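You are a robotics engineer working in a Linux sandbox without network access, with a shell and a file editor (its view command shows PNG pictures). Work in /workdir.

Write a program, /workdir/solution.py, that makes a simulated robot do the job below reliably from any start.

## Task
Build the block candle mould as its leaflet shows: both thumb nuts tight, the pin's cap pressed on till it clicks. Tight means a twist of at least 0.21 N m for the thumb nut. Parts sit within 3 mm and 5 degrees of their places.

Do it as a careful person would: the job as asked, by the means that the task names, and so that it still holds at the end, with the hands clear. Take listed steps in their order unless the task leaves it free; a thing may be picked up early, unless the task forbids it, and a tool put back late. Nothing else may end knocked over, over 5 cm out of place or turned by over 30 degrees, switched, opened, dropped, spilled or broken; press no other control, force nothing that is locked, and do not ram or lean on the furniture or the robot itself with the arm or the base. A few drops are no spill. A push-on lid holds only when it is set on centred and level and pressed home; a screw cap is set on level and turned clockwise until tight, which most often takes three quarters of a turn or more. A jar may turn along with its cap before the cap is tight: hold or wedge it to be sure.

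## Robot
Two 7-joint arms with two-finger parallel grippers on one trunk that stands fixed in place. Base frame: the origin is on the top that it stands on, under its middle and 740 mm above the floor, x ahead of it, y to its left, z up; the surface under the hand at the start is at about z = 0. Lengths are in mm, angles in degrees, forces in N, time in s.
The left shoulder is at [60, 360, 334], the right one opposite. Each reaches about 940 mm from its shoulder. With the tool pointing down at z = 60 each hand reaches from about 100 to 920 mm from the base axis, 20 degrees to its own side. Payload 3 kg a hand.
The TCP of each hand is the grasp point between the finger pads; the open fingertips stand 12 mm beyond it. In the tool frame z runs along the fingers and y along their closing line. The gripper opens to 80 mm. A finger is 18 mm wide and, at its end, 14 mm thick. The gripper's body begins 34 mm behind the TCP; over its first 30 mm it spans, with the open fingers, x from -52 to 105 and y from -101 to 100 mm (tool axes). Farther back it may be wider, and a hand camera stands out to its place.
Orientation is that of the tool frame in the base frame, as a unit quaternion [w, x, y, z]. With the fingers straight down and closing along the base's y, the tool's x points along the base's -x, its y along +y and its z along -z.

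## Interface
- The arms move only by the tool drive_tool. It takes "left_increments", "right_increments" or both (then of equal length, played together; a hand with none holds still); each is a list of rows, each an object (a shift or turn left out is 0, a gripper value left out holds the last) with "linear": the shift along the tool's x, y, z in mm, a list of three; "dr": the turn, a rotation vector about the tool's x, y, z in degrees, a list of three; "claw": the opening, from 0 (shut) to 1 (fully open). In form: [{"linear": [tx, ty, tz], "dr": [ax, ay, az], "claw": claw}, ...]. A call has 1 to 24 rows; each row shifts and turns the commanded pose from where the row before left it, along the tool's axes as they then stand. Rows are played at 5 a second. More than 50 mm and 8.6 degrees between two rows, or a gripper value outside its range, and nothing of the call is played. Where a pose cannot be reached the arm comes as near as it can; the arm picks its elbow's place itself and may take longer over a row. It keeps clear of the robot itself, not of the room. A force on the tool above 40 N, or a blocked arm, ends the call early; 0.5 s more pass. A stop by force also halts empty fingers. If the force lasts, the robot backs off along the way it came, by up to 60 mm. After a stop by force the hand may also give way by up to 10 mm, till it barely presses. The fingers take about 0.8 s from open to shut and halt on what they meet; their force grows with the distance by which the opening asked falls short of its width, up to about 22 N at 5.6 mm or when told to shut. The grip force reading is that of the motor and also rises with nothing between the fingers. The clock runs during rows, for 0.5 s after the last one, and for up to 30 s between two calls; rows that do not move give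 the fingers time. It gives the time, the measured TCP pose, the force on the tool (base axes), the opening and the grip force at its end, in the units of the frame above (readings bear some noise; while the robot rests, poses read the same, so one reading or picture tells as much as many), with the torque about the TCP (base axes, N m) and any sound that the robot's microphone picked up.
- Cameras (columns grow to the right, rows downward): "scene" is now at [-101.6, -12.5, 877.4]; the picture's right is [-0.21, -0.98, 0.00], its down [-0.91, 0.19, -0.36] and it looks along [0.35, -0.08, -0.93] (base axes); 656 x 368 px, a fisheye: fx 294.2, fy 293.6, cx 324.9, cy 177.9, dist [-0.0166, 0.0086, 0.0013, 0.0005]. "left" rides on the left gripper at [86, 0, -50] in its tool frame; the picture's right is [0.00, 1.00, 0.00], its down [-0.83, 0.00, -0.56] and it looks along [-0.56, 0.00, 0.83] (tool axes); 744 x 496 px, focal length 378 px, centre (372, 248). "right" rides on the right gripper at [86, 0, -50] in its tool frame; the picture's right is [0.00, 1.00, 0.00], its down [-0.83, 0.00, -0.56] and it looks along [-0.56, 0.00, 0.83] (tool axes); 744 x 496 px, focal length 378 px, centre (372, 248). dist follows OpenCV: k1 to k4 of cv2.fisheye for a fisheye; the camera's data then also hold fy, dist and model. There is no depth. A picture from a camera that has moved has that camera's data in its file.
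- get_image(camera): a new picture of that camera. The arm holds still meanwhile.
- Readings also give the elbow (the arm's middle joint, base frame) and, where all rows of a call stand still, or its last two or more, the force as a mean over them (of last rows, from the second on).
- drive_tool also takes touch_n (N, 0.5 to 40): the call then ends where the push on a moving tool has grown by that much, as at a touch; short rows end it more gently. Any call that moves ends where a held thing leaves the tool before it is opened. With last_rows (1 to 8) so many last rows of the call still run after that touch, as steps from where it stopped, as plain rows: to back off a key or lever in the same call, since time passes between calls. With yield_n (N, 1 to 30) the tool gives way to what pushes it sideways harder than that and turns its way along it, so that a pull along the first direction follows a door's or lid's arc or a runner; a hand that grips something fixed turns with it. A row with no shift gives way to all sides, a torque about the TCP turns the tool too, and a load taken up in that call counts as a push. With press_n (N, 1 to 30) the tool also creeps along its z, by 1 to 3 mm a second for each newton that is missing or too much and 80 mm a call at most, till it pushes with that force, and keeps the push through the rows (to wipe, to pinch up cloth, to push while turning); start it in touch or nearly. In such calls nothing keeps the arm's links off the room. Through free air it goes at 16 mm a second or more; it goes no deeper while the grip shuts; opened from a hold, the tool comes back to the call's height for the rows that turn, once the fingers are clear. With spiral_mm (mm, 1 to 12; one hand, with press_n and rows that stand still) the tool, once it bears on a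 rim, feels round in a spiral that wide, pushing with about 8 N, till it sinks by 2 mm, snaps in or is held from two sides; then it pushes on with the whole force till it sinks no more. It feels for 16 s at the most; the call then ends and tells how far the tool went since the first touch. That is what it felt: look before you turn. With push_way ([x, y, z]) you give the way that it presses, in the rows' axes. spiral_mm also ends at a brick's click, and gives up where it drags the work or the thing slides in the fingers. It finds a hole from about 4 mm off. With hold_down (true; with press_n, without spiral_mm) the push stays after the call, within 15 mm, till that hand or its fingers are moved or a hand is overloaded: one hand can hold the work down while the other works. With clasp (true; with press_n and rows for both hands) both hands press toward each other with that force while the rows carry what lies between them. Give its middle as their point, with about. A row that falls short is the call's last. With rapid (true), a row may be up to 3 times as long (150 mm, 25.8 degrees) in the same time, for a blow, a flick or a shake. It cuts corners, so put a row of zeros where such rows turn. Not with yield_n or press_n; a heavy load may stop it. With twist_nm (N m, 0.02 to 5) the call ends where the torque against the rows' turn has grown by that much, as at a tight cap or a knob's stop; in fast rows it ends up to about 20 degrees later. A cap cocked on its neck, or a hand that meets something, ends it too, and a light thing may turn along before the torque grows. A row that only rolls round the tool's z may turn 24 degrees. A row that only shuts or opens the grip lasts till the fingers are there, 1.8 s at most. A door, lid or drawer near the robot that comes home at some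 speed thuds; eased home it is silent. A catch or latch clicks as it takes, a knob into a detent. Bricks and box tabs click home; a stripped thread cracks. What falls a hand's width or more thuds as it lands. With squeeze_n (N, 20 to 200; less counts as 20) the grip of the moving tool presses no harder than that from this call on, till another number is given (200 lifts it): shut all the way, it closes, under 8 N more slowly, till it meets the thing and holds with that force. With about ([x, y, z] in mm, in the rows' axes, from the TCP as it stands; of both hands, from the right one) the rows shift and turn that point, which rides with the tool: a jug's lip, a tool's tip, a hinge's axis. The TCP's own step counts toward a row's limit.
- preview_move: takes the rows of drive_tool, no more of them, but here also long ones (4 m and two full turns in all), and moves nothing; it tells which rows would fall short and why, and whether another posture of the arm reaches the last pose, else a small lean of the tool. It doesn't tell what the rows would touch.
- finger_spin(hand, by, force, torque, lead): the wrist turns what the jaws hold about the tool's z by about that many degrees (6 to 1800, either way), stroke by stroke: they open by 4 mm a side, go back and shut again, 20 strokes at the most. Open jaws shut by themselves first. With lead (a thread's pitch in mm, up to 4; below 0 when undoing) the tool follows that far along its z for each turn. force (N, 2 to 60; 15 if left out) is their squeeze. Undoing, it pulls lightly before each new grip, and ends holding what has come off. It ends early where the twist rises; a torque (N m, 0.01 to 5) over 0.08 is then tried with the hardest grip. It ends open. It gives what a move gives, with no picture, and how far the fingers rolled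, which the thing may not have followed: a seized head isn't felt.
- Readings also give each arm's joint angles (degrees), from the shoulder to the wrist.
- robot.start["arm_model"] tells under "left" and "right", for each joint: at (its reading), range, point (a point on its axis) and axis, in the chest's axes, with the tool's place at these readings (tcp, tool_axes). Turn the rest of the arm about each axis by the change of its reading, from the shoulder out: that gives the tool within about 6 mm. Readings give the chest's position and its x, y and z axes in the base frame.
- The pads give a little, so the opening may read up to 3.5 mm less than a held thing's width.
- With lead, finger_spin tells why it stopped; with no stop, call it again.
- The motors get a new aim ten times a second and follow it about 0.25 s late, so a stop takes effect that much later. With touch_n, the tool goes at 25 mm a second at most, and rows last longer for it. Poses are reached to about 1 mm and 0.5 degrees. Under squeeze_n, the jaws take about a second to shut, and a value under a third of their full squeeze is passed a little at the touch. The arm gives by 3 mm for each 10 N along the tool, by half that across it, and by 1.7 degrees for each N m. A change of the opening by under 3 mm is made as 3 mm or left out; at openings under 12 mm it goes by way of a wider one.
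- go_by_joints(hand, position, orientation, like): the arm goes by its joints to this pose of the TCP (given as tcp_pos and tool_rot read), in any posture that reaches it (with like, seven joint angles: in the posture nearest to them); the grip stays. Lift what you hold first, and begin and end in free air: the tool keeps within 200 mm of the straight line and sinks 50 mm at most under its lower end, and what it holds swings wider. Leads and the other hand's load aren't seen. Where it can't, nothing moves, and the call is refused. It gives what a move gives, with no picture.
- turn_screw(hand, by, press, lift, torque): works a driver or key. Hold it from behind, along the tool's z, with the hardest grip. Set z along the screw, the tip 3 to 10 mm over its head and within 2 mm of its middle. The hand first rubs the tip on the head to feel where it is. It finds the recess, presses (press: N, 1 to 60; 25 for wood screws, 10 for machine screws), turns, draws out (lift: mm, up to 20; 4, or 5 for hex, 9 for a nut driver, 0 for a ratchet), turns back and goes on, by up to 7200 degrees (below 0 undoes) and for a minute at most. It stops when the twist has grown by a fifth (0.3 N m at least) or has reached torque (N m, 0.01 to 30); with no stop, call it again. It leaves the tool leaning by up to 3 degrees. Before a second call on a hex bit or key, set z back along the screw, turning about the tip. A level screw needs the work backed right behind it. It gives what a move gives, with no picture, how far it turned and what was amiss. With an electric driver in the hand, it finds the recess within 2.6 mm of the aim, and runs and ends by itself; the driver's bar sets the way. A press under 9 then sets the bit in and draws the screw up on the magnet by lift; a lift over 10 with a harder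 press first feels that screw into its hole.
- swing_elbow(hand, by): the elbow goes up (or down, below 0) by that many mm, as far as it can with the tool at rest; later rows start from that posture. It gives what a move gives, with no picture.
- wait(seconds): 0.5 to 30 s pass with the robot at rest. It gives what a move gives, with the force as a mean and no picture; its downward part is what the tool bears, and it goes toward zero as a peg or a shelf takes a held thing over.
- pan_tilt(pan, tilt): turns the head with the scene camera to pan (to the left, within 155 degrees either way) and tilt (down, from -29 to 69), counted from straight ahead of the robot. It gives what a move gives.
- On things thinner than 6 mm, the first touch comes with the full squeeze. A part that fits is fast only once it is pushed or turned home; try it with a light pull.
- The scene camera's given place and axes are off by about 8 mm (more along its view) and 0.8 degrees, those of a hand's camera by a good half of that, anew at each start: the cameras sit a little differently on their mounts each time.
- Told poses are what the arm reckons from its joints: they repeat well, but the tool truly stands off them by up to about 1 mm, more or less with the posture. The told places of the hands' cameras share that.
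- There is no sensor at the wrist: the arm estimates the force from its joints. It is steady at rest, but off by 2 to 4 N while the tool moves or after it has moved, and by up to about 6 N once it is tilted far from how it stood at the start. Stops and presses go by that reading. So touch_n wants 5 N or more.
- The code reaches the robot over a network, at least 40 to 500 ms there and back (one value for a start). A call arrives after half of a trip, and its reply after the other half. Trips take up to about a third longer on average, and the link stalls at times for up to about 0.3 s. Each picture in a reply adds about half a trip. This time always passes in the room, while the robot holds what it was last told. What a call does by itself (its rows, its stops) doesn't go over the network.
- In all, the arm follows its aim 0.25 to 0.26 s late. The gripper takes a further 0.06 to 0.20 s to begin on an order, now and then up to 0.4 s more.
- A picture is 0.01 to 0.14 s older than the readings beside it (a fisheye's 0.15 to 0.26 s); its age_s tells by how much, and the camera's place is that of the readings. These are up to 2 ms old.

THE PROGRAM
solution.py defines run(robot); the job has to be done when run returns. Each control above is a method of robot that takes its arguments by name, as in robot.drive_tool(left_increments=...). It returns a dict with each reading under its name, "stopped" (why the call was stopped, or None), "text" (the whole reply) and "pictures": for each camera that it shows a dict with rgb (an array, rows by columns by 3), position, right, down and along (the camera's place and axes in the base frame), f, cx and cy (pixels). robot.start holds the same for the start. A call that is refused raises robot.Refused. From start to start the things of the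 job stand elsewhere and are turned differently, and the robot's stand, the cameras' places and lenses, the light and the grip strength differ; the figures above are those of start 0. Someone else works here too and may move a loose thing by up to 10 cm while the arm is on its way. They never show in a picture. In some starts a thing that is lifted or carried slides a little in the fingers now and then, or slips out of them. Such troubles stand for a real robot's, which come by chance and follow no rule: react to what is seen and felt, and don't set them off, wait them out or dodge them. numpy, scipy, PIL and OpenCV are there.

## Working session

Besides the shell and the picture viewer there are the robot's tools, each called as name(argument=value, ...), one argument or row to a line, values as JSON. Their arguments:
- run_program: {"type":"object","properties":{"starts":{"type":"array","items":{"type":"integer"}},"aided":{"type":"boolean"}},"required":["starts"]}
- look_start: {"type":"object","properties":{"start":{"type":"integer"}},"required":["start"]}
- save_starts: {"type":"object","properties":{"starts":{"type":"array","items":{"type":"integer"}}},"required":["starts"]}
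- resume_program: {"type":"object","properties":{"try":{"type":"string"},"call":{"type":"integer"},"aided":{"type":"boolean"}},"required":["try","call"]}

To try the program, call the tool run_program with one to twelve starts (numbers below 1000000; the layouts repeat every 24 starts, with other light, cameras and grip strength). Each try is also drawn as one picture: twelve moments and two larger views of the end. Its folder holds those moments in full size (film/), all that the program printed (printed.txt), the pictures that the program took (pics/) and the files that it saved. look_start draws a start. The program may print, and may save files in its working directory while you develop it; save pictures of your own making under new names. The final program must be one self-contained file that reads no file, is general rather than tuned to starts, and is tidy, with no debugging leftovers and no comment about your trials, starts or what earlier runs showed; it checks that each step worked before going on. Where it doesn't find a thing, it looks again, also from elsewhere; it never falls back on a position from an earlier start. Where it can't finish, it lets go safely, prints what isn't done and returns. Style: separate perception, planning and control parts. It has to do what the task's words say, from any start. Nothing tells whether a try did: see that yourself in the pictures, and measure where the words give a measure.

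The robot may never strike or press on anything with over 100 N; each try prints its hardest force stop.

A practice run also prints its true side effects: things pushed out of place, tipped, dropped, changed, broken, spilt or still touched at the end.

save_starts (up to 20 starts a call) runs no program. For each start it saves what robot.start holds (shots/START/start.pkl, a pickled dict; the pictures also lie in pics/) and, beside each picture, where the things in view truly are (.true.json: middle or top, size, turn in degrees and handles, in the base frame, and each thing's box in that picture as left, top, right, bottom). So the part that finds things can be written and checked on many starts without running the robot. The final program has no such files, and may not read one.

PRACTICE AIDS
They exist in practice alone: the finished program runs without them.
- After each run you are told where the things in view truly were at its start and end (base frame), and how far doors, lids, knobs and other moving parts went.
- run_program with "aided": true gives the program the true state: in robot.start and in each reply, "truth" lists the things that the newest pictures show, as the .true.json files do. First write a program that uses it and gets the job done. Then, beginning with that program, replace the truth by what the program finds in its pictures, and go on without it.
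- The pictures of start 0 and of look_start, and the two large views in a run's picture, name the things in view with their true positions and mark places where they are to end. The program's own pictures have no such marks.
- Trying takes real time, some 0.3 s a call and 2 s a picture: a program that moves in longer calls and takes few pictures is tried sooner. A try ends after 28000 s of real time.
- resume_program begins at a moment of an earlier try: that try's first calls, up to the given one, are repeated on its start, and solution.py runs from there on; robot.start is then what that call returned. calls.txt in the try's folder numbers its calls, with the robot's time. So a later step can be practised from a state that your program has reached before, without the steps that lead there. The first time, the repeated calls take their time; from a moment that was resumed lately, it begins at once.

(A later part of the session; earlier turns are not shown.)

```bash
cd /workdir; cat src/10_geometry.py src/20_kit.py
```

```text
"""Builds the block candle mould as its leaflet shows.

The file has five parts: geometry, the kit, perception, planning and control, and then the job.
Lengths are in mm and angles in degrees; poses are 4 x 4 matrices in the robot's base frame.
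"""
import copy
import itertools
from dataclasses import dataclass, field

import cv2
import numpy as np
from scipy.optimize import least_squares
from scipy.spatial import cKDTree
from scipy.spatial.transform import Rotation


class Trouble(Exception):
    """A step did not work; the text says what was seen or felt."""


# ================================================================================================
# Geometry
# ================================================================================================

def shift(x=0.0, y=0.0, z=0.0):
    pose = np.eye(4)
    pose[:3, 3] = x, y, z
    return pose


def turn(x=0.0, y=0.0, z=0.0):
    """The turn about the rotation vector (x, y, z)."""
    pose = np.eye(4)
    pose[:3, :3] = cv2.Rodrigues(np.radians([float(x), float(y), float(z)]))[0]
    return pose


def upright(x, y, z=0.0, yaw=0.0):
    return shift(x, y, z) @ turn(z=yaw)


def nudge(step):
    """The pose of six numbers: a shift, then a rotation vector."""
    return shift(*step[:3]) @ turn(*step[3:6])


def as_step(pose):
    return np.r_[pose[:3, 3], Rotation.from_matrix(pose[:3, :3]).as_rotvec(degrees=True)]


def inverse(pose):
    return np.linalg.inv(pose)


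def between(start, end, length, angle=8.0):
    """Poses in equal steps on the straight way from one pose to another, without the first."""
    step = as_step(inverse(start) @ end)
    count = int(np.ceil(max(np.linalg.norm(step[:3]) / length, np.linalg.norm(step[3:]) / angle, 1e-6)))
    return [start @ nudge(step * (k + 1) / count) for k in range(count)]


def carry(pose, points):
    return np.asarray(points, float) @ pose[:3, :3].T + pose[:3, 3]


def yaw_of(pose):
    return float(np.degrees(np.arctan2(pose[1, 0], pose[0, 0])))


def tilt_of(pose):
    return float(np.degrees(np.arccos(np.clip(pose[2, 2], -1, 1))))


def turned_like(pose, yaw):
    """A pose turned on the spot about the upright."""
    return upright(*pose[:3, 3], yaw) @ shift(*-pose[:3, 3]) @ pose


def levelled(pose, z):
    return upright(*pose[:2, 3], z, yaw_of(pose))


def apart(first, second):
    """The level distance between two poses."""
    return float(np.linalg.norm(first[:2, 3] - second[:2, 3]))


def is_near(first, second, length, angle):
    step = as_step(inverse(first) @ second)
    return np.linalg.norm(step[:3]) <= length and np.linalg.norm(step[3:]) <= angle


def unit(vectors):
    return vectors / np.maximum(np.linalg.norm(vectors, axis=-1, keepdims=True), 1e-9)


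def box(x, y, z):
    """A box from its three (low, high) spans; a single number is a half width."""
    return np.array([(-span, span) if np.isscalar(span) else span for span in (x, y, z)], float).T


def drum(radius, span, x=0.0):
    """Boxes that about fill an upright cylinder from within."""
    halves = [radius * np.array([np.cos(angle), np.sin(angle)])
              for angle in np.radians([45] if radius < 4 else [17, 45, 73])]
    return [box((x - along, x + along), across, span) for along, across in halves]


def box_distance(points, boxes):
    """Signed distances of points (..., 3) from each of the boxes: (..., number of boxes)."""
    boxes = np.asarray(boxes)
    out = np.maximum(boxes[:, 0] - points[..., None, :], points[..., None, :] - boxes[:, 1])
    return np.linalg.norm(np.maximum(out, 0), axis=-1) + np.minimum(out.max(axis=-1), 0)


def box_skin(solid, spacing):
    """Points on the faces of a box."""
    axes = [np.linspace(low, high, int(np.ceil((high - low) / spacing)) + 1) for low, high in solid.T]
    grid = np.stack(np.meshgrid(*axes), -1).reshape(-1, 3)
    return grid[((grid == solid[0]) | (grid == solid[1])).any(axis=1)]


def rectangle(half_x, half_y, x=0.0, y=0.0):
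    return np.array([[-1, -1], [1, -1], [1, 1], [-1, 1]]) * [half_x, half_y] + [x, y]


def ring(radius, sides, x=0.0, y=0.0):
    angles = np.arange(sides) * 2 * np.pi / sides
    return np.c_[x + radius * np.cos(angles), y + radius * np.sin(angles)]


UP = np.array([0.0, 0.0, 1.0])
FINGERS_DOWN = np.diag([-1.0, 1.0, -1.0, 1.0])


# ================================================================================================
# The kit
# ================================================================================================

class Shape:
    """The edges that a camera can see of a thing, and boxes that fill it."""

    def __init__(self, spacing, *solids):
        self.spacing = spacing
        self.solids = np.array(solids)
        self.skin = np.concatenate([box_skin(solid, max(5.0, spacing)) for solid in solids])
        self.corners = np.concatenate([box_skin(solid, 999) for solid in solids])
        self.edges = np.zeros((0, 4, 3))  # a point, the edge's way, and the normals of its two faces
        self.rods, self.domes = [], []

    def line(self, start, end, face, other_face):
        start, way = np.array(start, float), np.subtract(end, start)
        count = max(1, round(np.linalg.norm(way) / self.spacing) - 1)
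        samples = [[start + way * (k + 1) / (count + 1), unit(way), face, other_face]
                   for k in range(count)]
        self.edges = np.concatenate([self.edges, samples])
        return self

    def rim(self, outline, z, up=1, hole=False):
        """The border of a face that looks up or down; outlines run anticlockwise."""
        for start, end in zip(outline, np.roll(outline, -1, axis=0)):
            side = [0, 0, up] if hole else np.cross([*unit(end - start), 0], [0, 0, 1])
            self.line([*start, z], [*end, z], [0, 0, up], side)
        return self

    def prism(self, outline, low, high):
        ways = np.c_[unit(np.roll(outline, -1, axis=0) - outline), np.zeros(len(outline))]
        for corner, before, after in zip(outline, np.roll(ways, 1, axis=0), ways):
            if np.cross(before, after)[2] > 0:
                self.line([*corner, low], [*corner, high], *np.cross([before, after], [0, 0, 1]))
        return self.rim(outline, high).rim(outline, low, up=-1)

    def bore(self, outline, low, high):
        return self.rim(outline, high, hole=True).rim(outline, low, up=-1, hole=True)

    def dome(self, radius, top, fillet):
        """The rounded upper border of a round thing, which shows only on the far side."""
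        self.domes.append((radius - fillet, top - fillet, fillet))
        return self

    def rod(self, radius, low, high, x=0.0):
        self.rods.append((radius, low, high, x))
        return self

    def joined(self, parts):
        """This shape with others on it, which are given with their places, turned by quarter turns."""
        whole = copy.copy(self)
        for shape, place in parts:
            edges = shape.edges @ place[:3, :3].T
            edges[:, 0] += place[:3, 3]
            whole.edges = np.concatenate([whole.edges, edges[::3]])
            whole.solids = np.concatenate([whole.solids, np.sort(carry(place, shape.solids), axis=1)])
        return whole

    def seen_from(self, eye):
        """Points on the edges that face an eye, and the edges' ways there."""
        facing = np.einsum('nk,nfk->nf', unit(eye - self.edges[:, 0]), self.edges[:, 2:]).max(axis=1)
        seen = [self.edges[facing > 0.12, :2]]
        for radius, low, high, x in self.rods:
            off = eye[:2] - [x, 0]
            if np.linalg.norm(off) > 2 * radius:
                heights = np.linspace(low, high, round((high - low) / self.spacing) + 2)[1:-1]
                for side in (1, -1):
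                    angle = np.arctan2(off[1], off[0]) + side * np.arccos(radius / np.linalg.norm(off))
                    seen.append([[[x + radius * np.cos(angle), radius * np.sin(angle), z], [0, 0, 1]]
                                 for z in heights])
        for radius, z, fillet in self.domes:
            outward = level_spots(ring(1, 40 if radius > 3 else 16), 0)
            along, up = outward @ eye - radius, eye[2] - z
            slope = np.arctan2(up, along) - np.arccos(fillet / np.maximum(np.hypot(along, up), fillet))
            points = outward * (radius + fillet * np.cos(slope))[:, None] + np.outer(z + fillet * np.sin(slope), UP)
            ways = unit(np.roll(points, -1, axis=0) - np.roll(points, 1, axis=0))
            seen.append(np.stack([points, ways], axis=1)[(slope > 0.05) & (slope < np.pi / 2)])
        return np.concatenate(seen).transpose(1, 0, 2)


def level_spots(outline, z):
    return np.c_[outline, np.full(len(outline), z)]


def axis_spots(low, high):
    return np.outer(np.linspace(low, high, 6), [0, 0, 1])


BASE_TOP, POST_TOP, BAR_TOP, STUD_TIP, STUD_X, SOCKET_AT = 21.0, 107.0, 125.0, 138.0, 78.0, 36.0
THREAD, LEAD = 6.5, 1.0  # how far a nut is screwed down from where it drops to, and how far with each turn
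SOCKETS = rectangle(SOCKET_AT, SOCKET_AT)


def base_shape():
    studs = [solid for x in (-STUD_X, STUD_X)
             for solid in drum(6, (BASE_TOP, POST_TOP), x) + drum(3, (POST_TOP, STUD_TIP), x)]
    shape = Shape(3.0, box(95, 56, (0, BASE_TOP)), *studs).prism(rectangle(95, 56), 0, BASE_TOP)
    shape.rim(rectangle(24, 24), BASE_TOP, hole=True)
    for x, y in SOCKETS:
        shape.rim(rectangle(9.5, 9.5, x, y), BASE_TOP, hole=True)
    for x in (-STUD_X, STUD_X):
        shape.rod(6, BASE_TOP, POST_TOP, x).rod(3, POST_TOP + 2, STUD_TIP - 2, x)
    return shape


def post_shape():
    side = np.array([(-9, -9), (-2.5, -9), (-2.5, -5), (2.5, -5), (2.5, -9)])
    outline = np.concatenate([side @ turn(z=90 * k)[:2, :2].T for k in range(4)])
    ribs = [box(x, y, (0, 100)) for x in ((-9, -2.5), (2.5, 9)) for y in ((-9, -2.5), (2.5, 9))]
    shape = Shape(5.0, box(5, 5, (0, 100)), *ribs).prism(outline, 0, 100)
    shape.spacing = 1.3
    return shape.rim(outline, 100).rim(outline, 0, up=-1)


def wall_shape():
    shape = Shape(4.0, box(30.5, 2, (0, 86))).prism(rectangle(30.5, 2), 0, 86)
    shape.spacing = 1.0
    for x in (-30.5, 30.5):
        for z, up in ((0, -1), (86, 1)):
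            shape.line([x, -2, z], [x, 2, z], [0, 0, up], [np.sign(x), 0, 0])
    return shape


def frame_shape():
    half = np.array([(-47, -47), (47, -47), (47, -13), (90, -13), (90, 13), (47, 13)])
    rails = [box(*spans, (0, 10)) for rail in ((-47, -29), (29, 47))
             for spans in ((47, rail), (rail, 47))]
    shape = Shape(3.0, *rails, box((47, 90), 13, (0, 10)), box((-90, -47), 13, (0, 10)))
    shape.prism(np.r_[half, -half], 0, 10).prism(rectangle(29, 29)[::-1], 0, 10)
    return shape.bore(ring(3.75, 12, STUD_X), 0, 10).bore(ring(3.75, 12, -STUD_X), 0, 10)


def bar_shape():
    shape = Shape(3.0, box(90, 9, (0, 8))).prism(rectangle(90, 9), 0, 8).bore(ring(3.3, 12), 0, 8)
    return shape.bore(ring(3.75, 12, STUD_X), 0, 8).bore(ring(3.75, 12, -STUD_X), 0, 8)


def rack_shape():
    shape = Shape(5.0, box(73.3, 126.2, (0, 18))).prism(rectangle(73.3, 126.2), 0, 18)
    for x, y in rectangle(25, 25, -26.5, 78.5):
        shape.rim(rectangle(10, 10, x, y), 18, hole=True)
    return shape.rim(ring(11.4, 24, 50.4, 78.5), 18, hole=True)


@dataclass(eq=False)
class Hold:
    """A way to hold a part: the tool's pose in the part's frame, and the width between the fingers."""
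    pose: np.ndarray
    width: float
    cost: float = 0.0
    rough: bool = False  # good only for moving the part to a better spot


def holds(width, floor, places, yaws, pitches=(0, 12, -12, 25, -25, 38, -38, 50)):
    """Holds whose fingertips reach down to a floor, at places (x, y) of the part turned by yaws."""
    found = []
    for (rank, (x, y)), yaw, pitch in itertools.product(enumerate(places), yaws, pitches):
        lean = np.radians(abs(pitch))
        at = turn(z=yaw) @ shift(x, y, floor + 12 * np.cos(lean) + 9 * np.sin(lean))
        found.append(Hold(at @ FINGERS_DOWN @ turn(y=pitch), width, abs(pitch) / 12 + 0.3 * rank))
    return found


def rough_holds(width, floor, reaches, yaws):
    """Holds on the near side of a low part by a hand that leans as far as the table lets it."""
    leaning = [hold for reach in reaches for side, pitch in ((-1, -24), (1, 46))
               for hold in holds(width, floor, [(side * reach, 0)], yaws, [pitch])]
    return [Hold(hold.pose, width, 4 + np.hypot(*hold.pose[:2, 3]) / width, True) for hold in leaning]


@dataclass(eq=False)
class Kind:
    """One sort of thing. Its frame has the origin under its middle and z up, as it is built in."""
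    name: str
    shape: Shape
    paint: str
    spots: np.ndarray  # points inside it, where a camera sees its paint
    period: float = 180.0  # the turn about z after which it looks the same
    rests: tuple = (np.eye(4),)  # the ways it can lie on the table
    holds: list = field(default_factory=list)

    @property
    def twins(self):
        """The turns that leave it looking the same."""
        return [turn(z=yaw) for yaw in np.arange(0, 360, self.period or 22.5)]


BASE = Kind('base', base_shape(), 'metal', level_spots(np.r_[[(0, 0)], rectangle(88, 49)], 18))
RACK = Kind('rack', rack_shape(), 'wood', period=360.0,
            spots=level_spots(np.r_[[(30, 0)], rectangle(45, 118, 20), rectangle(18, 40, 45)], 16))
LEAFLET = Kind('leaflet', Shape(12.0, box(210, (0, 4), (0, 297))).prism(rectangle(210, 2, 0, 2), 0, 297),
               'paper', np.array([(x, 2, 6) for x in (0, -200, -100, 100, 200)]), 360.0, (turn(x=-27),))
REST = Kind('rest', Shape(5.0, box(42, 75, (0, 12))), 'wood', np.zeros((0, 3)))
PAD = Kind('pad', Shape(2.0, box(23, 23, (0, 14))).prism(rectangle(23, 23), 0, 14)
           .rim(ring(11, 24), 14, hole=True), 'pink', level_spots(ring(17, 8), 12), 90.0)
PIN = Kind('pin', Shape(3.0, *drum(2, (0, 118)), *drum(10, (0, 5))).rod(2, 6, 117)
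           .rim(ring(10, 24), 5).rim(ring(10, 24), 0, up=-1).dome(2, 118, 0.5), 'metal', axis_spots(5, 110), 0.0)
POST = Kind('post', post_shape(), 'metal', axis_spots(25, 95), 90.0)
WALL_SPOTS = np.array([(x, 0, z) for z in (50, 80) for x in (0, -20, 20)])
FLUTED_WALL = Kind('fluted wall', wall_shape(), 'teal', WALL_SPOTS)
SMOOTH_WALL = Kind('smooth wall', wall_shape(), 'amber', WALL_SPOTS)
FRAME = Kind('frame', frame_shape(), 'black',
             level_spots(np.r_[ring(38, 4), rectangle(38, 38), [(62, 0), (-62, 0)]], 8),
             rests=(shift(z=12),))
BAR = Kind('bar', bar_shape(), 'red', level_spots([(x, 0) for x in (12, -12, 45, -45, 66, -66)], 6),
           rests=(shift(z=12),))
NUT = Kind('nut', Shape(2.0, *drum(13.8, (4, 14))).rim(ring(13.8, 36), 14).rod(13.8, 4, 14)
           .rim(ring(13.8, 36), 4, up=-1).rim(ring(3.25, 12), 14, hole=True),
           'brass', level_spots(ring(8.5, 6), 12), 0.0)
CAP = Kind('cap', Shape(1.5, *drum(9, (0, 14))).rim(ring(9, 36), 0, up=-1).rod(9, 0, 12)
           .dome(9, 15, 3), 'black', level_spots(np.r_[[(0, 0)], ring(4, 5)], 8), 0.0)
RACKED = (PIN, POST, FLUTED_WALL, SMOOTH_WALL)

HALVES, QUARTERS, ALL_ROUND = (0, 180), (0, 90, 180, 270), np.arange(0, 360, 22.5)
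PAD.holds = holds(46, 5.5, [(0, 0), (-15, 0), (15, 0)], QUARTERS, (0, 15, -15, 30, -30, -38, 50))
PAD.holds += rough_holds(46, 2, (15, 23), QUARTERS)
PIN.holds = holds(4, 98, [(0, 0)], ALL_ROUND)
POST.holds = holds(18, 77, [(0, 0)], QUARTERS)
FLUTED_WALL.holds = SMOOTH_WALL.holds = holds(4, 70, [(0, 0), (-14.5, 0), (14.5, 0)], HALVES)
FRAME.holds = holds(18, 1, [(17, 38), (17, -38), (-17, 38), (-17, -38)], HALVES) + holds(
    26, 1, [(60, 0), (-60, 0)], HALVES)
BAR.holds = holds(18, 1, [(-14, 0), (14, 0), (-45, 0), (45, 0)], HALVES)
NUT.holds = holds(27.5, 3, [(0, 0)], ALL_ROUND) + rough_holds(27.5, 2, (4, 8), ALL_ROUND)
CAP.holds = holds(18, 2, [(0, 0)], ALL_ROUND) + rough_holds(18, 2, (4, 7), ALL_ROUND)
# Poses of the shut fingers with their tips, or the lower edge of these, just over the cap's middle.
CAP_PUSHES = [hold for pitch, x in ((0, 0), (20, -4.4), (-20, 4.4), (35, -0.5), (-35, 0.5))
              for hold in holds(0, 19, [(x, 0)], ALL_ROUND, [pitch])]


@dataclass(eq=False)
class Seat:
    """Where a part belongs on another, and through what depth it is guided on its way down."""
    kind: Kind
    place: np.ndarray
    depth: float
    on: object = None
    drops: tuple = (0,)  # the heights above its place at which it may be let go
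    guides: list = field(default_factory=list)  # the seats of the parts whose tops lead it in
    part: object = None  # what sits in it
    fast: bool = False  # whether that is screwed tight or has clicked home

    @property
    def pose(self):
        return self.place if self.on is None else self.on.pose @ self.place

    @property
    def mouth(self):
        """Its pose, moved as far as the tops of its guides stand off their own places."""
        if not self.guides:
            return self.pose
        tops = [[0, 0, guide.kind.shape.corners[:, 2].max()] for guide in self.guides]
        due = np.array([carry(guide.pose, top) for guide, top in zip(self.guides, tops)])[:, :2] @ [1, 1j]
        seen = np.array([carry(guide.part.pose, top) for guide, top in zip(self.guides, tops)])[:, :2] @ [1, 1j]
        off = (seen - due).mean()
        yaw = np.angle((seen[-1] - seen[0]) * np.conj(due[-1] - due[0]), deg=True) if len(due) > 1 else 0
        return shift(off.real, off.imag) @ self.pose @ turn(z=yaw)


def leaflet_steps(base):
    """The seats of the leaflet's steps 2 to 9, in their order."""
    pad = Seat(PAD, shift(z=17), 4, base, drops=(0, 1))
    pin = Seat(PIN, shift(z=26), 5, base, guides=[pad])
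    posts = [Seat(POST, shift(x, y, 7), 14, base) for x, y in SOCKETS]
    walls = [Seat(kind, turn(z=90 * k) @ shift(0, -SOCKET_AT, BASE_TOP), POST_TOP - BASE_TOP, base,
                  drops=(0, 6, 13, 20), guides=[posts[k], posts[(k + 1) % 4]])
             for kind, k in ((FLUTED_WALL, 1), (FLUTED_WALL, 3), (SMOOTH_WALL, 0), (SMOOTH_WALL, 2))]
    return [pad, pin, *posts, *walls, Seat(FRAME, shift(z=107), 31, base), Seat(BAR, shift(z=117), 27, base, guides=[pin]),
            *(Seat(NUT, shift(x, 0, BAR_TOP + THREAD), 6.5, base) for x in (-STUD_X, STUD_X)),
            Seat(CAP, shift(z=136), 8, base, guides=[pin])]


def rack_slots(rack):
    """The rack's slots; either kind of wall may stand in those of the walls."""
    return [Seat(PIN, shift(50.4, 78.5, 5), 13, rack),
            *(Seat(POST, shift(x, y, 5), 13, rack) for x, y in rectangle(25, 25, -26.5, 78.5)),
            *(Seat(kind, shift(-26.5, 3.5 - 38 * k, 5), 13, rack)
              for k in range(4) for kind in (FLUTED_WALL, SMOOTH_WALL))]


@dataclass(eq=False)
class Thing:
    """A thing in the room. Its place is counted from what it stands on, and moves with that."""
    kind: Kind
    place: np.ndarray
    on: object = None
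    drift: np.ndarray = field(default_factory=shift)  # how far off its place the latest pictures show it

    @property
    def anchor(self):
        return self.place if self.on is None else self.on.pose @ self.place

    @property
    def pose(self):
        return self.anchor @ self.drift

    def put(self, pose, on=None):
        self.place, self.on, self.drift = pose if on is None else inverse(on.pose) @ pose, on, shift()


def hand_solids(opening):
    """Boxes that fill the gripper and its camera, in the tool frame; the first six are the fingers."""
    fingers = [box(half, np.sort(side * (opening / 2 + np.array(out))), span) for side in (1, -1)
               for half, out, span in ((9, (0, 14), (-10, 12)), (10.5, (0, 21), (-22, -10)),
                                       (10.5, (0, 27), (-35, -22)))]
    return np.array([*fingers, box(22, 101, (-103, -34)), box((-52, -22), 16, (-76, -38)),
                     box((76, 117), 14, (-80, -41)), box((22, 100), 14, (-103, -66)),
                     box(45, 45, (-170, -100))])
```

```bash
cd /workdir; cat src/30_perception.py
```

```text
# ================================================================================================
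# Perception
# ================================================================================================

# Spans of hue (degrees), saturation, and brightness as a share of the picture's median.
PAINTS = {
    'metal': ((0, 360), (0, 0.3), (0.25, 9)), 'paper': ((0, 360), (0, 0.35), (0.5, 9)),
    'black': ((0, 360), (0, 0.45), (0, 0.7)), 'wood': ((18, 48), (0.2, 0.75), (0.3, 9)),
    'pink': ((305, 368), (0.12, 0.6), (0.5, 9)), 'red': ((345, 378), (0.4, 1), (0.3, 9)),
    'brass': ((25, 62), (0.5, 1), (0.3, 9)), 'teal': ((140, 215), (0.12, 1), (0.15, 9)),
    'amber': ((20, 55), (0.2, 0.9), (0.25, 9)),
}
LYING = (4, 4, 0.7, 0.3, 0.3, 4)  # how far a first guess at a thing on the table may be off
UNSEEN = 0.35  # what an edge counts for where a picture can't show it


@dataclass
class Sighting:
    pose: np.ndarray
    support: float  # the share of the edge points in view that lie on an edge of the picture
    points: int


def best_of(sightings):
    return max(sightings, key=lambda seen: seen.support, default=Sighting(shift(), 0.0, 0))


class View:
    """One picture of a hand camera, with the pose of the tool and the camera's place on it."""

    def __init__(self, picture, tool, mount, opening):
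        self.rgb = picture['rgb'].astype(np.float32)
        self.focal, self.centre = picture['f'], np.array([picture['cx'], picture['cy']]) - 0.5
        self.tool, self.mount, self.opening = tool, mount, opening
        self.in_front = [(tool, hand_solids(opening)[:6])]
        self._maps = {}

    def past(self, pose, solids):
        """The same picture, blind also where it shows a part in the hand."""
        view = copy.copy(self)
        view.in_front, view._maps = [*self.in_front, (pose, solids)], {}
        return view

    @property
    def camera(self):
        return self.tool @ self.mount

    @property
    def eye(self):
        return self.camera[:3, 3]

    def pixels(self, points):
        local = (points - self.eye) @ self.camera[:3, :3]
        return local[..., :2] / np.maximum(local[..., 2:], 1e-3) * self.focal + self.centre

    def cells(self, points):
        """Rows and columns of points; those outside the picture fall on its border."""
        at = np.clip(self.pixels(points) + 0.5, 0, np.array(self.rgb.shape[1::-1]) - 1).astype(int)
        return at[..., 1], at[..., 0]

    def _kept(self, key, make):
        if key not in self._maps:
            self._maps[key] = make()
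        return self._maps[key]

    @property
    def blind(self):
        """The picture's border, and where it shows the fingers."""
        def make():
            mask = np.ones(self.rgb.shape[:2], np.uint8)
            mask[6:-6, 6:-6] = 0
            for pose, solids in self.in_front:
                for solid in solids:
                    skin = carry(pose, box_skin(solid, 20))
                    ahead = self.pixels(skin[(skin - self.eye) @ self.camera[:3, 2] > 10])
                    if len(ahead):
                        cv2.fillConvexPoly(mask, cv2.convexHull(ahead.round().astype(np.int32)), 1)
            return cv2.dilate(mask, np.ones((5, 5), np.uint8)) > 0
        return self._kept('blind', make)

    def painted(self, paint):
        """1 where the picture shows a paint, 0 where it doesn't, a half where it is blind or dazzled."""
        def make():
            hue, saturation, value = cv2.split(cv2.cvtColor(cv2.blur(self.rgb, (3, 3)), cv2.COLOR_RGB2HSV))
            hues, *spans = PAINTS[paint]
            mask = (hue - hues[0]) % 360 <= hues[1] - hues[0]
            for levels, (low, high) in zip((saturation, value / np.median(value[~self.blind])), spans):
                mask &= (levels >= low) & (levels <= high)
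            glare = (value > 235) & ~mask
            return np.where(self.blind | glare, 0.5, mask).astype(np.float32)
        return self._kept(paint, make)

    def edge_maps(self, spread):
        """For eight ways of an edge: how clear an edge of that way lies within so many pixels."""
        def make():
            smooth = cv2.GaussianBlur(self.rgb, (0, 0), 0.8)
            gx, gy = (cv2.Sobel(smooth, -1, *order, scale=1 / 8) for order in ((1, 0), (0, 1)))
            rises = [np.linalg.norm(gy * np.float32(np.cos(way)) - gx * np.float32(np.sin(way)), axis=2)
                     for way in np.arange(8) * np.pi / 8]
            disc = cv2.getStructuringElement(cv2.MORPH_ELLIPSE, (2 * spread + 1,) * 2)
            maps = []
            for k in range(8):
                clear = np.clip((rises[k] - 1.5 * rises[k - 4] - 1) / 8, 0, 1)
                clear = cv2.blur(cv2.dilate(clear, disc), (spread | 1, spread | 1))
                maps.append(np.where(self.blind, UNSEEN, clear))
            return np.array(maps, np.float32)
        return self._kept(spread, make)

    def sees(self, points, blockers):
        """Which points are in the picture and behind none of the (pose, boxes) blockers."""
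        seen = ~self.blind[self.cells(points)]
        for pose, solids in blockers:
            starts = carry(inverse(pose), points)[:, None]
            ways = unit(carry(inverse(pose), self.eye) - starts) + 1e-9
            low, high = (solids[:, 0] + 0.3 - starts) / ways, (solids[:, 1] - 0.3 - starts) / ways
            enter, leave = np.minimum(low, high).max(axis=2), np.maximum(low, high).min(axis=2)
            near = np.linalg.norm(self.eye - points, axis=1)[:, None]
            seen &= ~((leave > 1.5) & (enter < leave) & (enter < near)).any(axis=1)
        return seen

    def edge_offsets(self, at, across, reach):
        """How far across, in pixels, the picture's edge lies from each point, and if there is one."""
        steps = np.arange(-reach - 1, reach + 1.01, 0.5)
        beside = np.array([-1, 0, 1])[:, None] * (across[:, None, None, ::-1] * [1, -1])
        grid = at[:, None, None] + steps[:, None, None] * across[:, None, None] + beside
        samples = cv2.remap(self.rgb, grid.reshape(len(at), -1, 2).astype(np.float32), None, cv2.INTER_CUBIC)
        profile = samples.reshape(len(at), len(steps), 3, 3).mean(axis=2)
        rise = np.linalg.norm(profile[:, 2:] - profile[:, :-2], axis=2)
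        before, here, after, steps = rise[:, :-2], rise[:, 1:-1], rise[:, 2:], steps[2:-2]
        merit = here * (here >= before) * (here >= after) * np.exp(-0.5 * (steps / reach) ** 2)
        best = np.arange(len(at)), merit.argmax(axis=1)
        bend = np.minimum(before - 2 * here + after, -1e-6)[best]
        return steps[best[1]] + np.clip(0.25 * (before - after)[best] / bend, -0.25, 0.25), merit[best] > 6

    def outline(self, shape, pose, blockers):
        """The edge points of a shape that this picture should show, and the edges' ways."""
        points, ways = shape.seen_from(carry(inverse(pose), self.eye))
        seen = self.sees(carry(pose, points), [*blockers, (pose, shape.solids)])
        return points[seen], ways[seen]


def fit(views, shape, start, pivot, slack, blockers=(), reaches=(4, 3, 2, 1.5, 1.5)):
    """Draws a pose onto the pictures' edges. Slack is how far it may be off, in the pivot's axes."""
    def placed(step):
        return pivot @ nudge(step) @ inverse(pivot) @ start

    step, stiffness = np.zeros(6), 1 / np.square(slack)
    for reach in reaches:
        pose, rows = placed(step), [np.zeros((0, 8))]
        for view in views:
            points, ways = view.outline(shape, pose, blockers)
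            if len(points):
                at = view.pixels(carry(pose, points))
                across = unit(view.pixels(carry(pose, points + 0.1 * ways)) - at)[:, ::-1] * [1, -1]
                slopes = [((view.pixels(carry(placed(step + small), points)) - at) * across).sum(axis=1)
                          for small in np.eye(6) * 0.01]
                rows.append(np.c_[np.transpose(slopes) / 0.01, np.transpose(view.edge_offsets(at, across, reach))])
        rows = np.concatenate(rows)
        slopes, offsets, found, change = rows[:, :6], rows[:, 6], rows[:, 7] > 0, np.zeros(6)
        for _ in range(5):
            weights = found / (1 + ((offsets - slopes @ change) / max(0.35, reach / 4)) ** 2)
            change = np.linalg.solve(slopes.T * weights @ slopes + np.diag(stiffness),
                                     slopes.T * weights @ offsets - stiffness * step)
        step = step + change
    on_edge = found & (np.abs(offsets - slopes @ change) < 0.8)
    return Sighting(placed(step), on_edge.sum() / max(len(rows), 1), len(rows))


def edge_merit(view, shape, pose, shifts, grain, blockers):
    """How well a shape's edges lie on the picture's when it is moved by each of some close shifts."""
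    middle = shift(*shifts.mean(axis=0)) @ pose
    facing = len(shape.seen_from(carry(inverse(middle), view.eye))[0])
    points, ways = view.outline(shape, middle, blockers)
    if not len(points):
        return np.full(len(shifts), UNSEEN)
    some = np.linspace(0, len(points) - 1, min(len(points), 110)).astype(int)
    way = view.pixels(carry(middle, (points + ways)[some])) - view.pixels(carry(middle, points[some]))
    bins = np.round(np.arctan2(way[:, 1], way[:, 0]) * 8 / np.pi).astype(int) % 8
    spread = int(np.clip(0.7 * grain * view.focal / np.linalg.norm(view.eye - middle[:3, 3]), 1, 6))
    merit = view.edge_maps(spread)[(bins, *view.cells(carry(pose, points[some]) + shifts[:, None]))]
    return UNSEEN + (merit.mean(axis=1) - UNSEEN) * len(points) / facing


def paint_merit(views, kind, pose, shifts=np.zeros((1, 3))):
    """The share of a thing's spots that show its paint, when it is moved by each of the shifts."""
    points = carry(pose, kind.spots) + shifts[:, None]
    return np.mean([view.painted(kind.paint)[view.cells(points)].mean(axis=1) for view in views], axis=0)


def likely_poses(views, shape, trials, grain, blockers):
    """Trials are pairs of a pose and shifts for it. Gives the best of every patch, best first."""
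    best = {}
    for pose, shifts in trials:
        patches = (shifts[:, :2] + 25) // 50 @ [1, 1000]
        for patch in np.unique(patches):
            near = shifts[patches == patch]
            merit = np.mean([edge_merit(view, shape, pose, near, grain, blockers) for view in views], axis=0)
            if merit.max() > best.get(patch, (-1,))[0]:
                best[patch] = merit.max(), shift(*near[merit.argmax()]) @ pose
    return [pose for _, pose in sorted(best.values(), key=lambda pair: -pair[0])]


def lattice(step, *halves):
    """Points a step apart in a box around the origin."""
    axes = [np.arange(-(half // step), half // step + 1) * step for half in halves]
    return np.stack(np.meshgrid(*axes, indexing='ij'), -1).reshape(-1, len(halves)).astype(float)


def track(views, shape, pose, slack, blockers, pivot=None):
    """Finds a shape about where it should be: tries poses within twice the slack, then fits the best."""
    pivot = pose if pivot is None else pivot
    corners = carry(inverse(pivot) @ pose, shape.corners)
    levers = np.radians([np.linalg.norm(np.delete(corners, axis, 1), axis=1).max() for axis in range(3)])
    spans = 2 * np.r_[slack[:3], levers * slack[3:]]
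    grain = max(2.5 * np.linalg.norm(views[-1].eye - pose[:3, 3]) / views[-1].focal, spans.max() / 6.1)
    shifts, trials = lattice(grain, *spans[:3]) @ pivot[:3, :3].T, []
    for swing in lattice(grain, *spans[3:]):
        turned = pivot @ turn(*swing / levers) @ inverse(pivot) @ pose
        merit = np.mean([edge_merit(view, shape, turned, shifts, grain, blockers) for view in views], axis=0)
        merit -= 0.02 * (np.linalg.norm(shifts, axis=1) + np.linalg.norm(swing)) / spans.max()
        trials.append((merit.max(), shift(*shifts[merit.argmax()]) @ turned))
    starts = [pose, *(start for _, start in sorted(trials, key=lambda trial: -trial[0])[:2])]
    return best_of(fit(views, shape, start, pivot, slack, blockers, (6, 4, 3, 2, 1.5, 1.5)) for start in starts)


def find_again(views, shape, pose, slack, wide_slack, blockers, pivot=None):
    """Tracks a shape that should not have moved. Gives the sighting and whether it clearly did move."""
    steady = track(views, shape, pose, slack, blockers, pivot)
    if steady.support < 0.85:
        moved = track(views, shape, pose, wide_slack, blockers, pivot)
        if moved.support > steady.support + 0.15:
            return moved, True
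    return steady, False


class Grip:
    """A part in a hand, and what the hand's pictures show of how it sits there."""
    FIRM, SLID = (0.2, 0.6, 0.2, 0.5, 0.1, 0.5), (2, 0.6, 4, 0.5, 4, 0.5)  # slacks in the tool's axes

    def __init__(self, side, thing, hold, pose, opening):
        self.side, self.thing, self.planned, self.opening = side, thing, hold, opening
        self.pose = self.anchor = pose
        self.squash = np.diag([1, opening / hold.width if thing.kind is PAD else 1, 1, 1])
        self.support = 1.0

    @property
    def hold(self):
        if self.planned.rough or is_near(self.planned.pose, inverse(self.pose), 1.5, 1.5):
            return self.planned
        return Hold(inverse(self.pose), self.planned.width)

    def watch(self, view):
        """Fits the part to a picture of its hand. Gives the picture for looking past the part."""
        shape, frame = self.thing.kind.shape, view.tool @ self.squash
        seen, slid = find_again([view], shape, frame @ self.anchor, self.FIRM, self.SLID, (), view.tool)
        self.support = seen.support
        if seen.support > 0.4:
            self.pose = inverse(frame) @ seen.pose
            self.pose[:3, :3] = Rotation.from_matrix(self.pose[:3, :3]).as_matrix()
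            if slid:
                log('  SLID', as_step(self.pose @ inverse(self.anchor)))
                self.anchor = self.pose
        return view.past(view.tool @ self.pose, shape.solids)


def true_mount(views, shape, poses, blockers):
    """The camera's place on the tool that lets a shape's poses in several pictures agree best."""
    marks = [view.outline(shape, pose, blockers)[0][::5] for view, pose in zip(views, poses)]
    seen = [view.pixels(carry(pose, points)) for view, pose, points in zip(views, poses, marks)]

    def misses(steps):
        mount, pose, rows = views[0].mount @ nudge(steps[:6]), poses[0] @ nudge(steps[6:]), []
        for view, points, pixels in zip(views, marks, seen):
            local = carry(inverse(view.tool @ mount) @ pose, points)
            rows.append((local[:, :2] / local[:, 2:] * view.focal + view.centre - pixels).ravel())
        return np.concatenate([*rows, steps[:6] / [5, 5, 5, 0.5, 0.5, 0.5]])

    steps = least_squares(misses, np.zeros(12), loss='soft_l1', f_scale=0.5).x
    return views[0].mount @ nudge(steps[:6]), float(np.sqrt(np.mean(misses(steps) ** 2)))


class Table:
    """Where pictures from above show the table top bare, and where something covers it."""
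    GRAIN, CORNER, CELLS = 3.0, np.array([-90.0, -870.0]), (250, 460)

    def __init__(self, views):
        self.views = views
        grid = np.dstack([np.indices(self.CELLS).transpose(1, 2, 0) * self.GRAIN + self.CORNER,
                          np.zeros(self.CELLS)])
        before_robot = (np.abs(grid[..., :2] - [280, -80]) < [200, 380]).all(axis=2)
        bare = np.zeros(self.CELLS, np.uint8)
        for view in views:
            cells = view.cells(grid)
            tint = np.log(cv2.blur(view.rgb, (3, 3))[cells] + 1) @ [[-0.5, 0.5], [1, 0], [-0.5, -0.5]]
            seen = ~view.blind[cells]
            sample = tint[seen & before_robot]
            green, warm = np.median(sample[sample[:, 0] > np.percentile(sample[:, 0], 45)], axis=0)
            bare |= seen & (np.abs(tint - [1.3 * green, warm]) < [0.78 * green, 0.07]).all(axis=2)
        _, labels, stats, _ = cv2.connectedComponentsWithStats(cv2.morphologyEx(bare, cv2.MORPH_OPEN, np.ones((3, 3))))
        bare = np.uint8((labels > 0) & (stats[labels, cv2.CC_STAT_AREA] > 1000))
        top = cv2.fillConvexPoly(np.zeros_like(bare), cv2.convexHull(cv2.findNonZero(bare)), 1)
        self.points, self.covered = grid[top > 0], grid[top > bare]
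        self._room = cv2.distanceTransform(bare, cv2.DIST_L2, 5) * self.GRAIN

    def room(self, points):
        """How far the table is bare around each point."""
        cells = np.clip((points[..., :2] - self.CORNER) / self.GRAIN + 0.5, 0, np.subtract(self.CELLS, 1)).astype(int)
        return self._room[cells[..., 0], cells[..., 1]]

    def strangers(self, clutter):
        """Points on whatever covers the table ahead of the robot's feet, away from the known things."""
        points = self.covered[(np.abs(self.covered[:, 0] - 320) < 140)]
        return points[clutter.distance(points) > 40][::2] + [0, 0, 36]

    def find(self, kind, blockers, where=None, yaws=None):
        """Sightings of a kind that lies by itself on the table, best first."""
        grain = self.GRAIN * (2 if np.ptp(kind.shape.corners, axis=0).max() > 150 else 1)
        where, trials = self.covered if where is None else where, []
        where = where[((where[:, :2] - self.CORNER) % grain == 0).all(axis=1)]
        for rest in kind.rests:
            rest = shift(*-carry(rest, kind.spots[0])[:2]) @ rest
            outline = carry(rest, kind.shape.skin)[:, :2]
            step = np.degrees(1.5 * grain / np.linalg.norm(outline, axis=1).max())
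            low, high = yaws or (0, kind.period if abs(rest[2, 2]) > 0.99 else 360)
            for yaw in np.arange(low, max(high, low + 1), step):
                pose, shifts = turn(z=yaw) @ rest, where
                for spot in carry(pose, kind.spots):
                    shifts = shifts[self.room(shifts + spot) <= 2 * self.GRAIN]
                shifts = shifts[self._apartness(kind, pose, shifts) >= 0.3]
                trials.append((pose, shifts[paint_merit(self.views, kind, pose, shifts) >= 0.45]))
        found = []
        for pose in likely_poses(self.views, kind.shape, trials, grain, blockers)[:8]:
            seen = fit(self.views, kind.shape, pose, shift(*pose[:3, 3]), LYING, blockers)
            seen.support *= min(1, seen.points / 30) * (1 + paint_merit(self.views, kind, seen.pose)[0]) / 2
            seen.support *= min(1, 0.5 + self._apartness(kind, seen.pose)[0])
            found.append(seen)
        return sorted(found, key=lambda seen: -seen.support)

    def find_near(self, shape, pose, blockers):
        """The best sighting of a large shape that has been pushed along the table from a pose."""
        shifts = lattice(2 * self.GRAIN, 130, 130, 0)
        trials = [(turned_like(pose, yaw), shifts) for yaw in np.arange(-60, 61, 3)]
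        return best_of(fit(self.views, shape, start, shift(*start[:3, 3]), LYING, blockers)
                       for start in likely_poses(self.views, shape, trials, 2 * self.GRAIN, blockers)[:6])

    def _apartness(self, kind, pose, shifts=np.zeros((1, 3))):
        """The share of a band around a thing in which the table is bare."""
        corners = carry(pose, kind.shape.corners)[:, :2].astype(np.float32)
        middle, size, angle = cv2.minAreaRect(corners)
        band = cv2.boxPoints((middle, np.add(size, 18), angle))
        sides = np.roll(band, -1, axis=0) - band
        band = np.concatenate([corner + np.outer(np.arange(0.5, count) / count, side) for corner, side in zip(band, sides)
                               for count in [round(16 * np.linalg.norm(side) / np.linalg.norm(sides, axis=1).sum())]])
        return (self.room(band + shifts[:, None, :2]) > 0).mean(axis=1)
```

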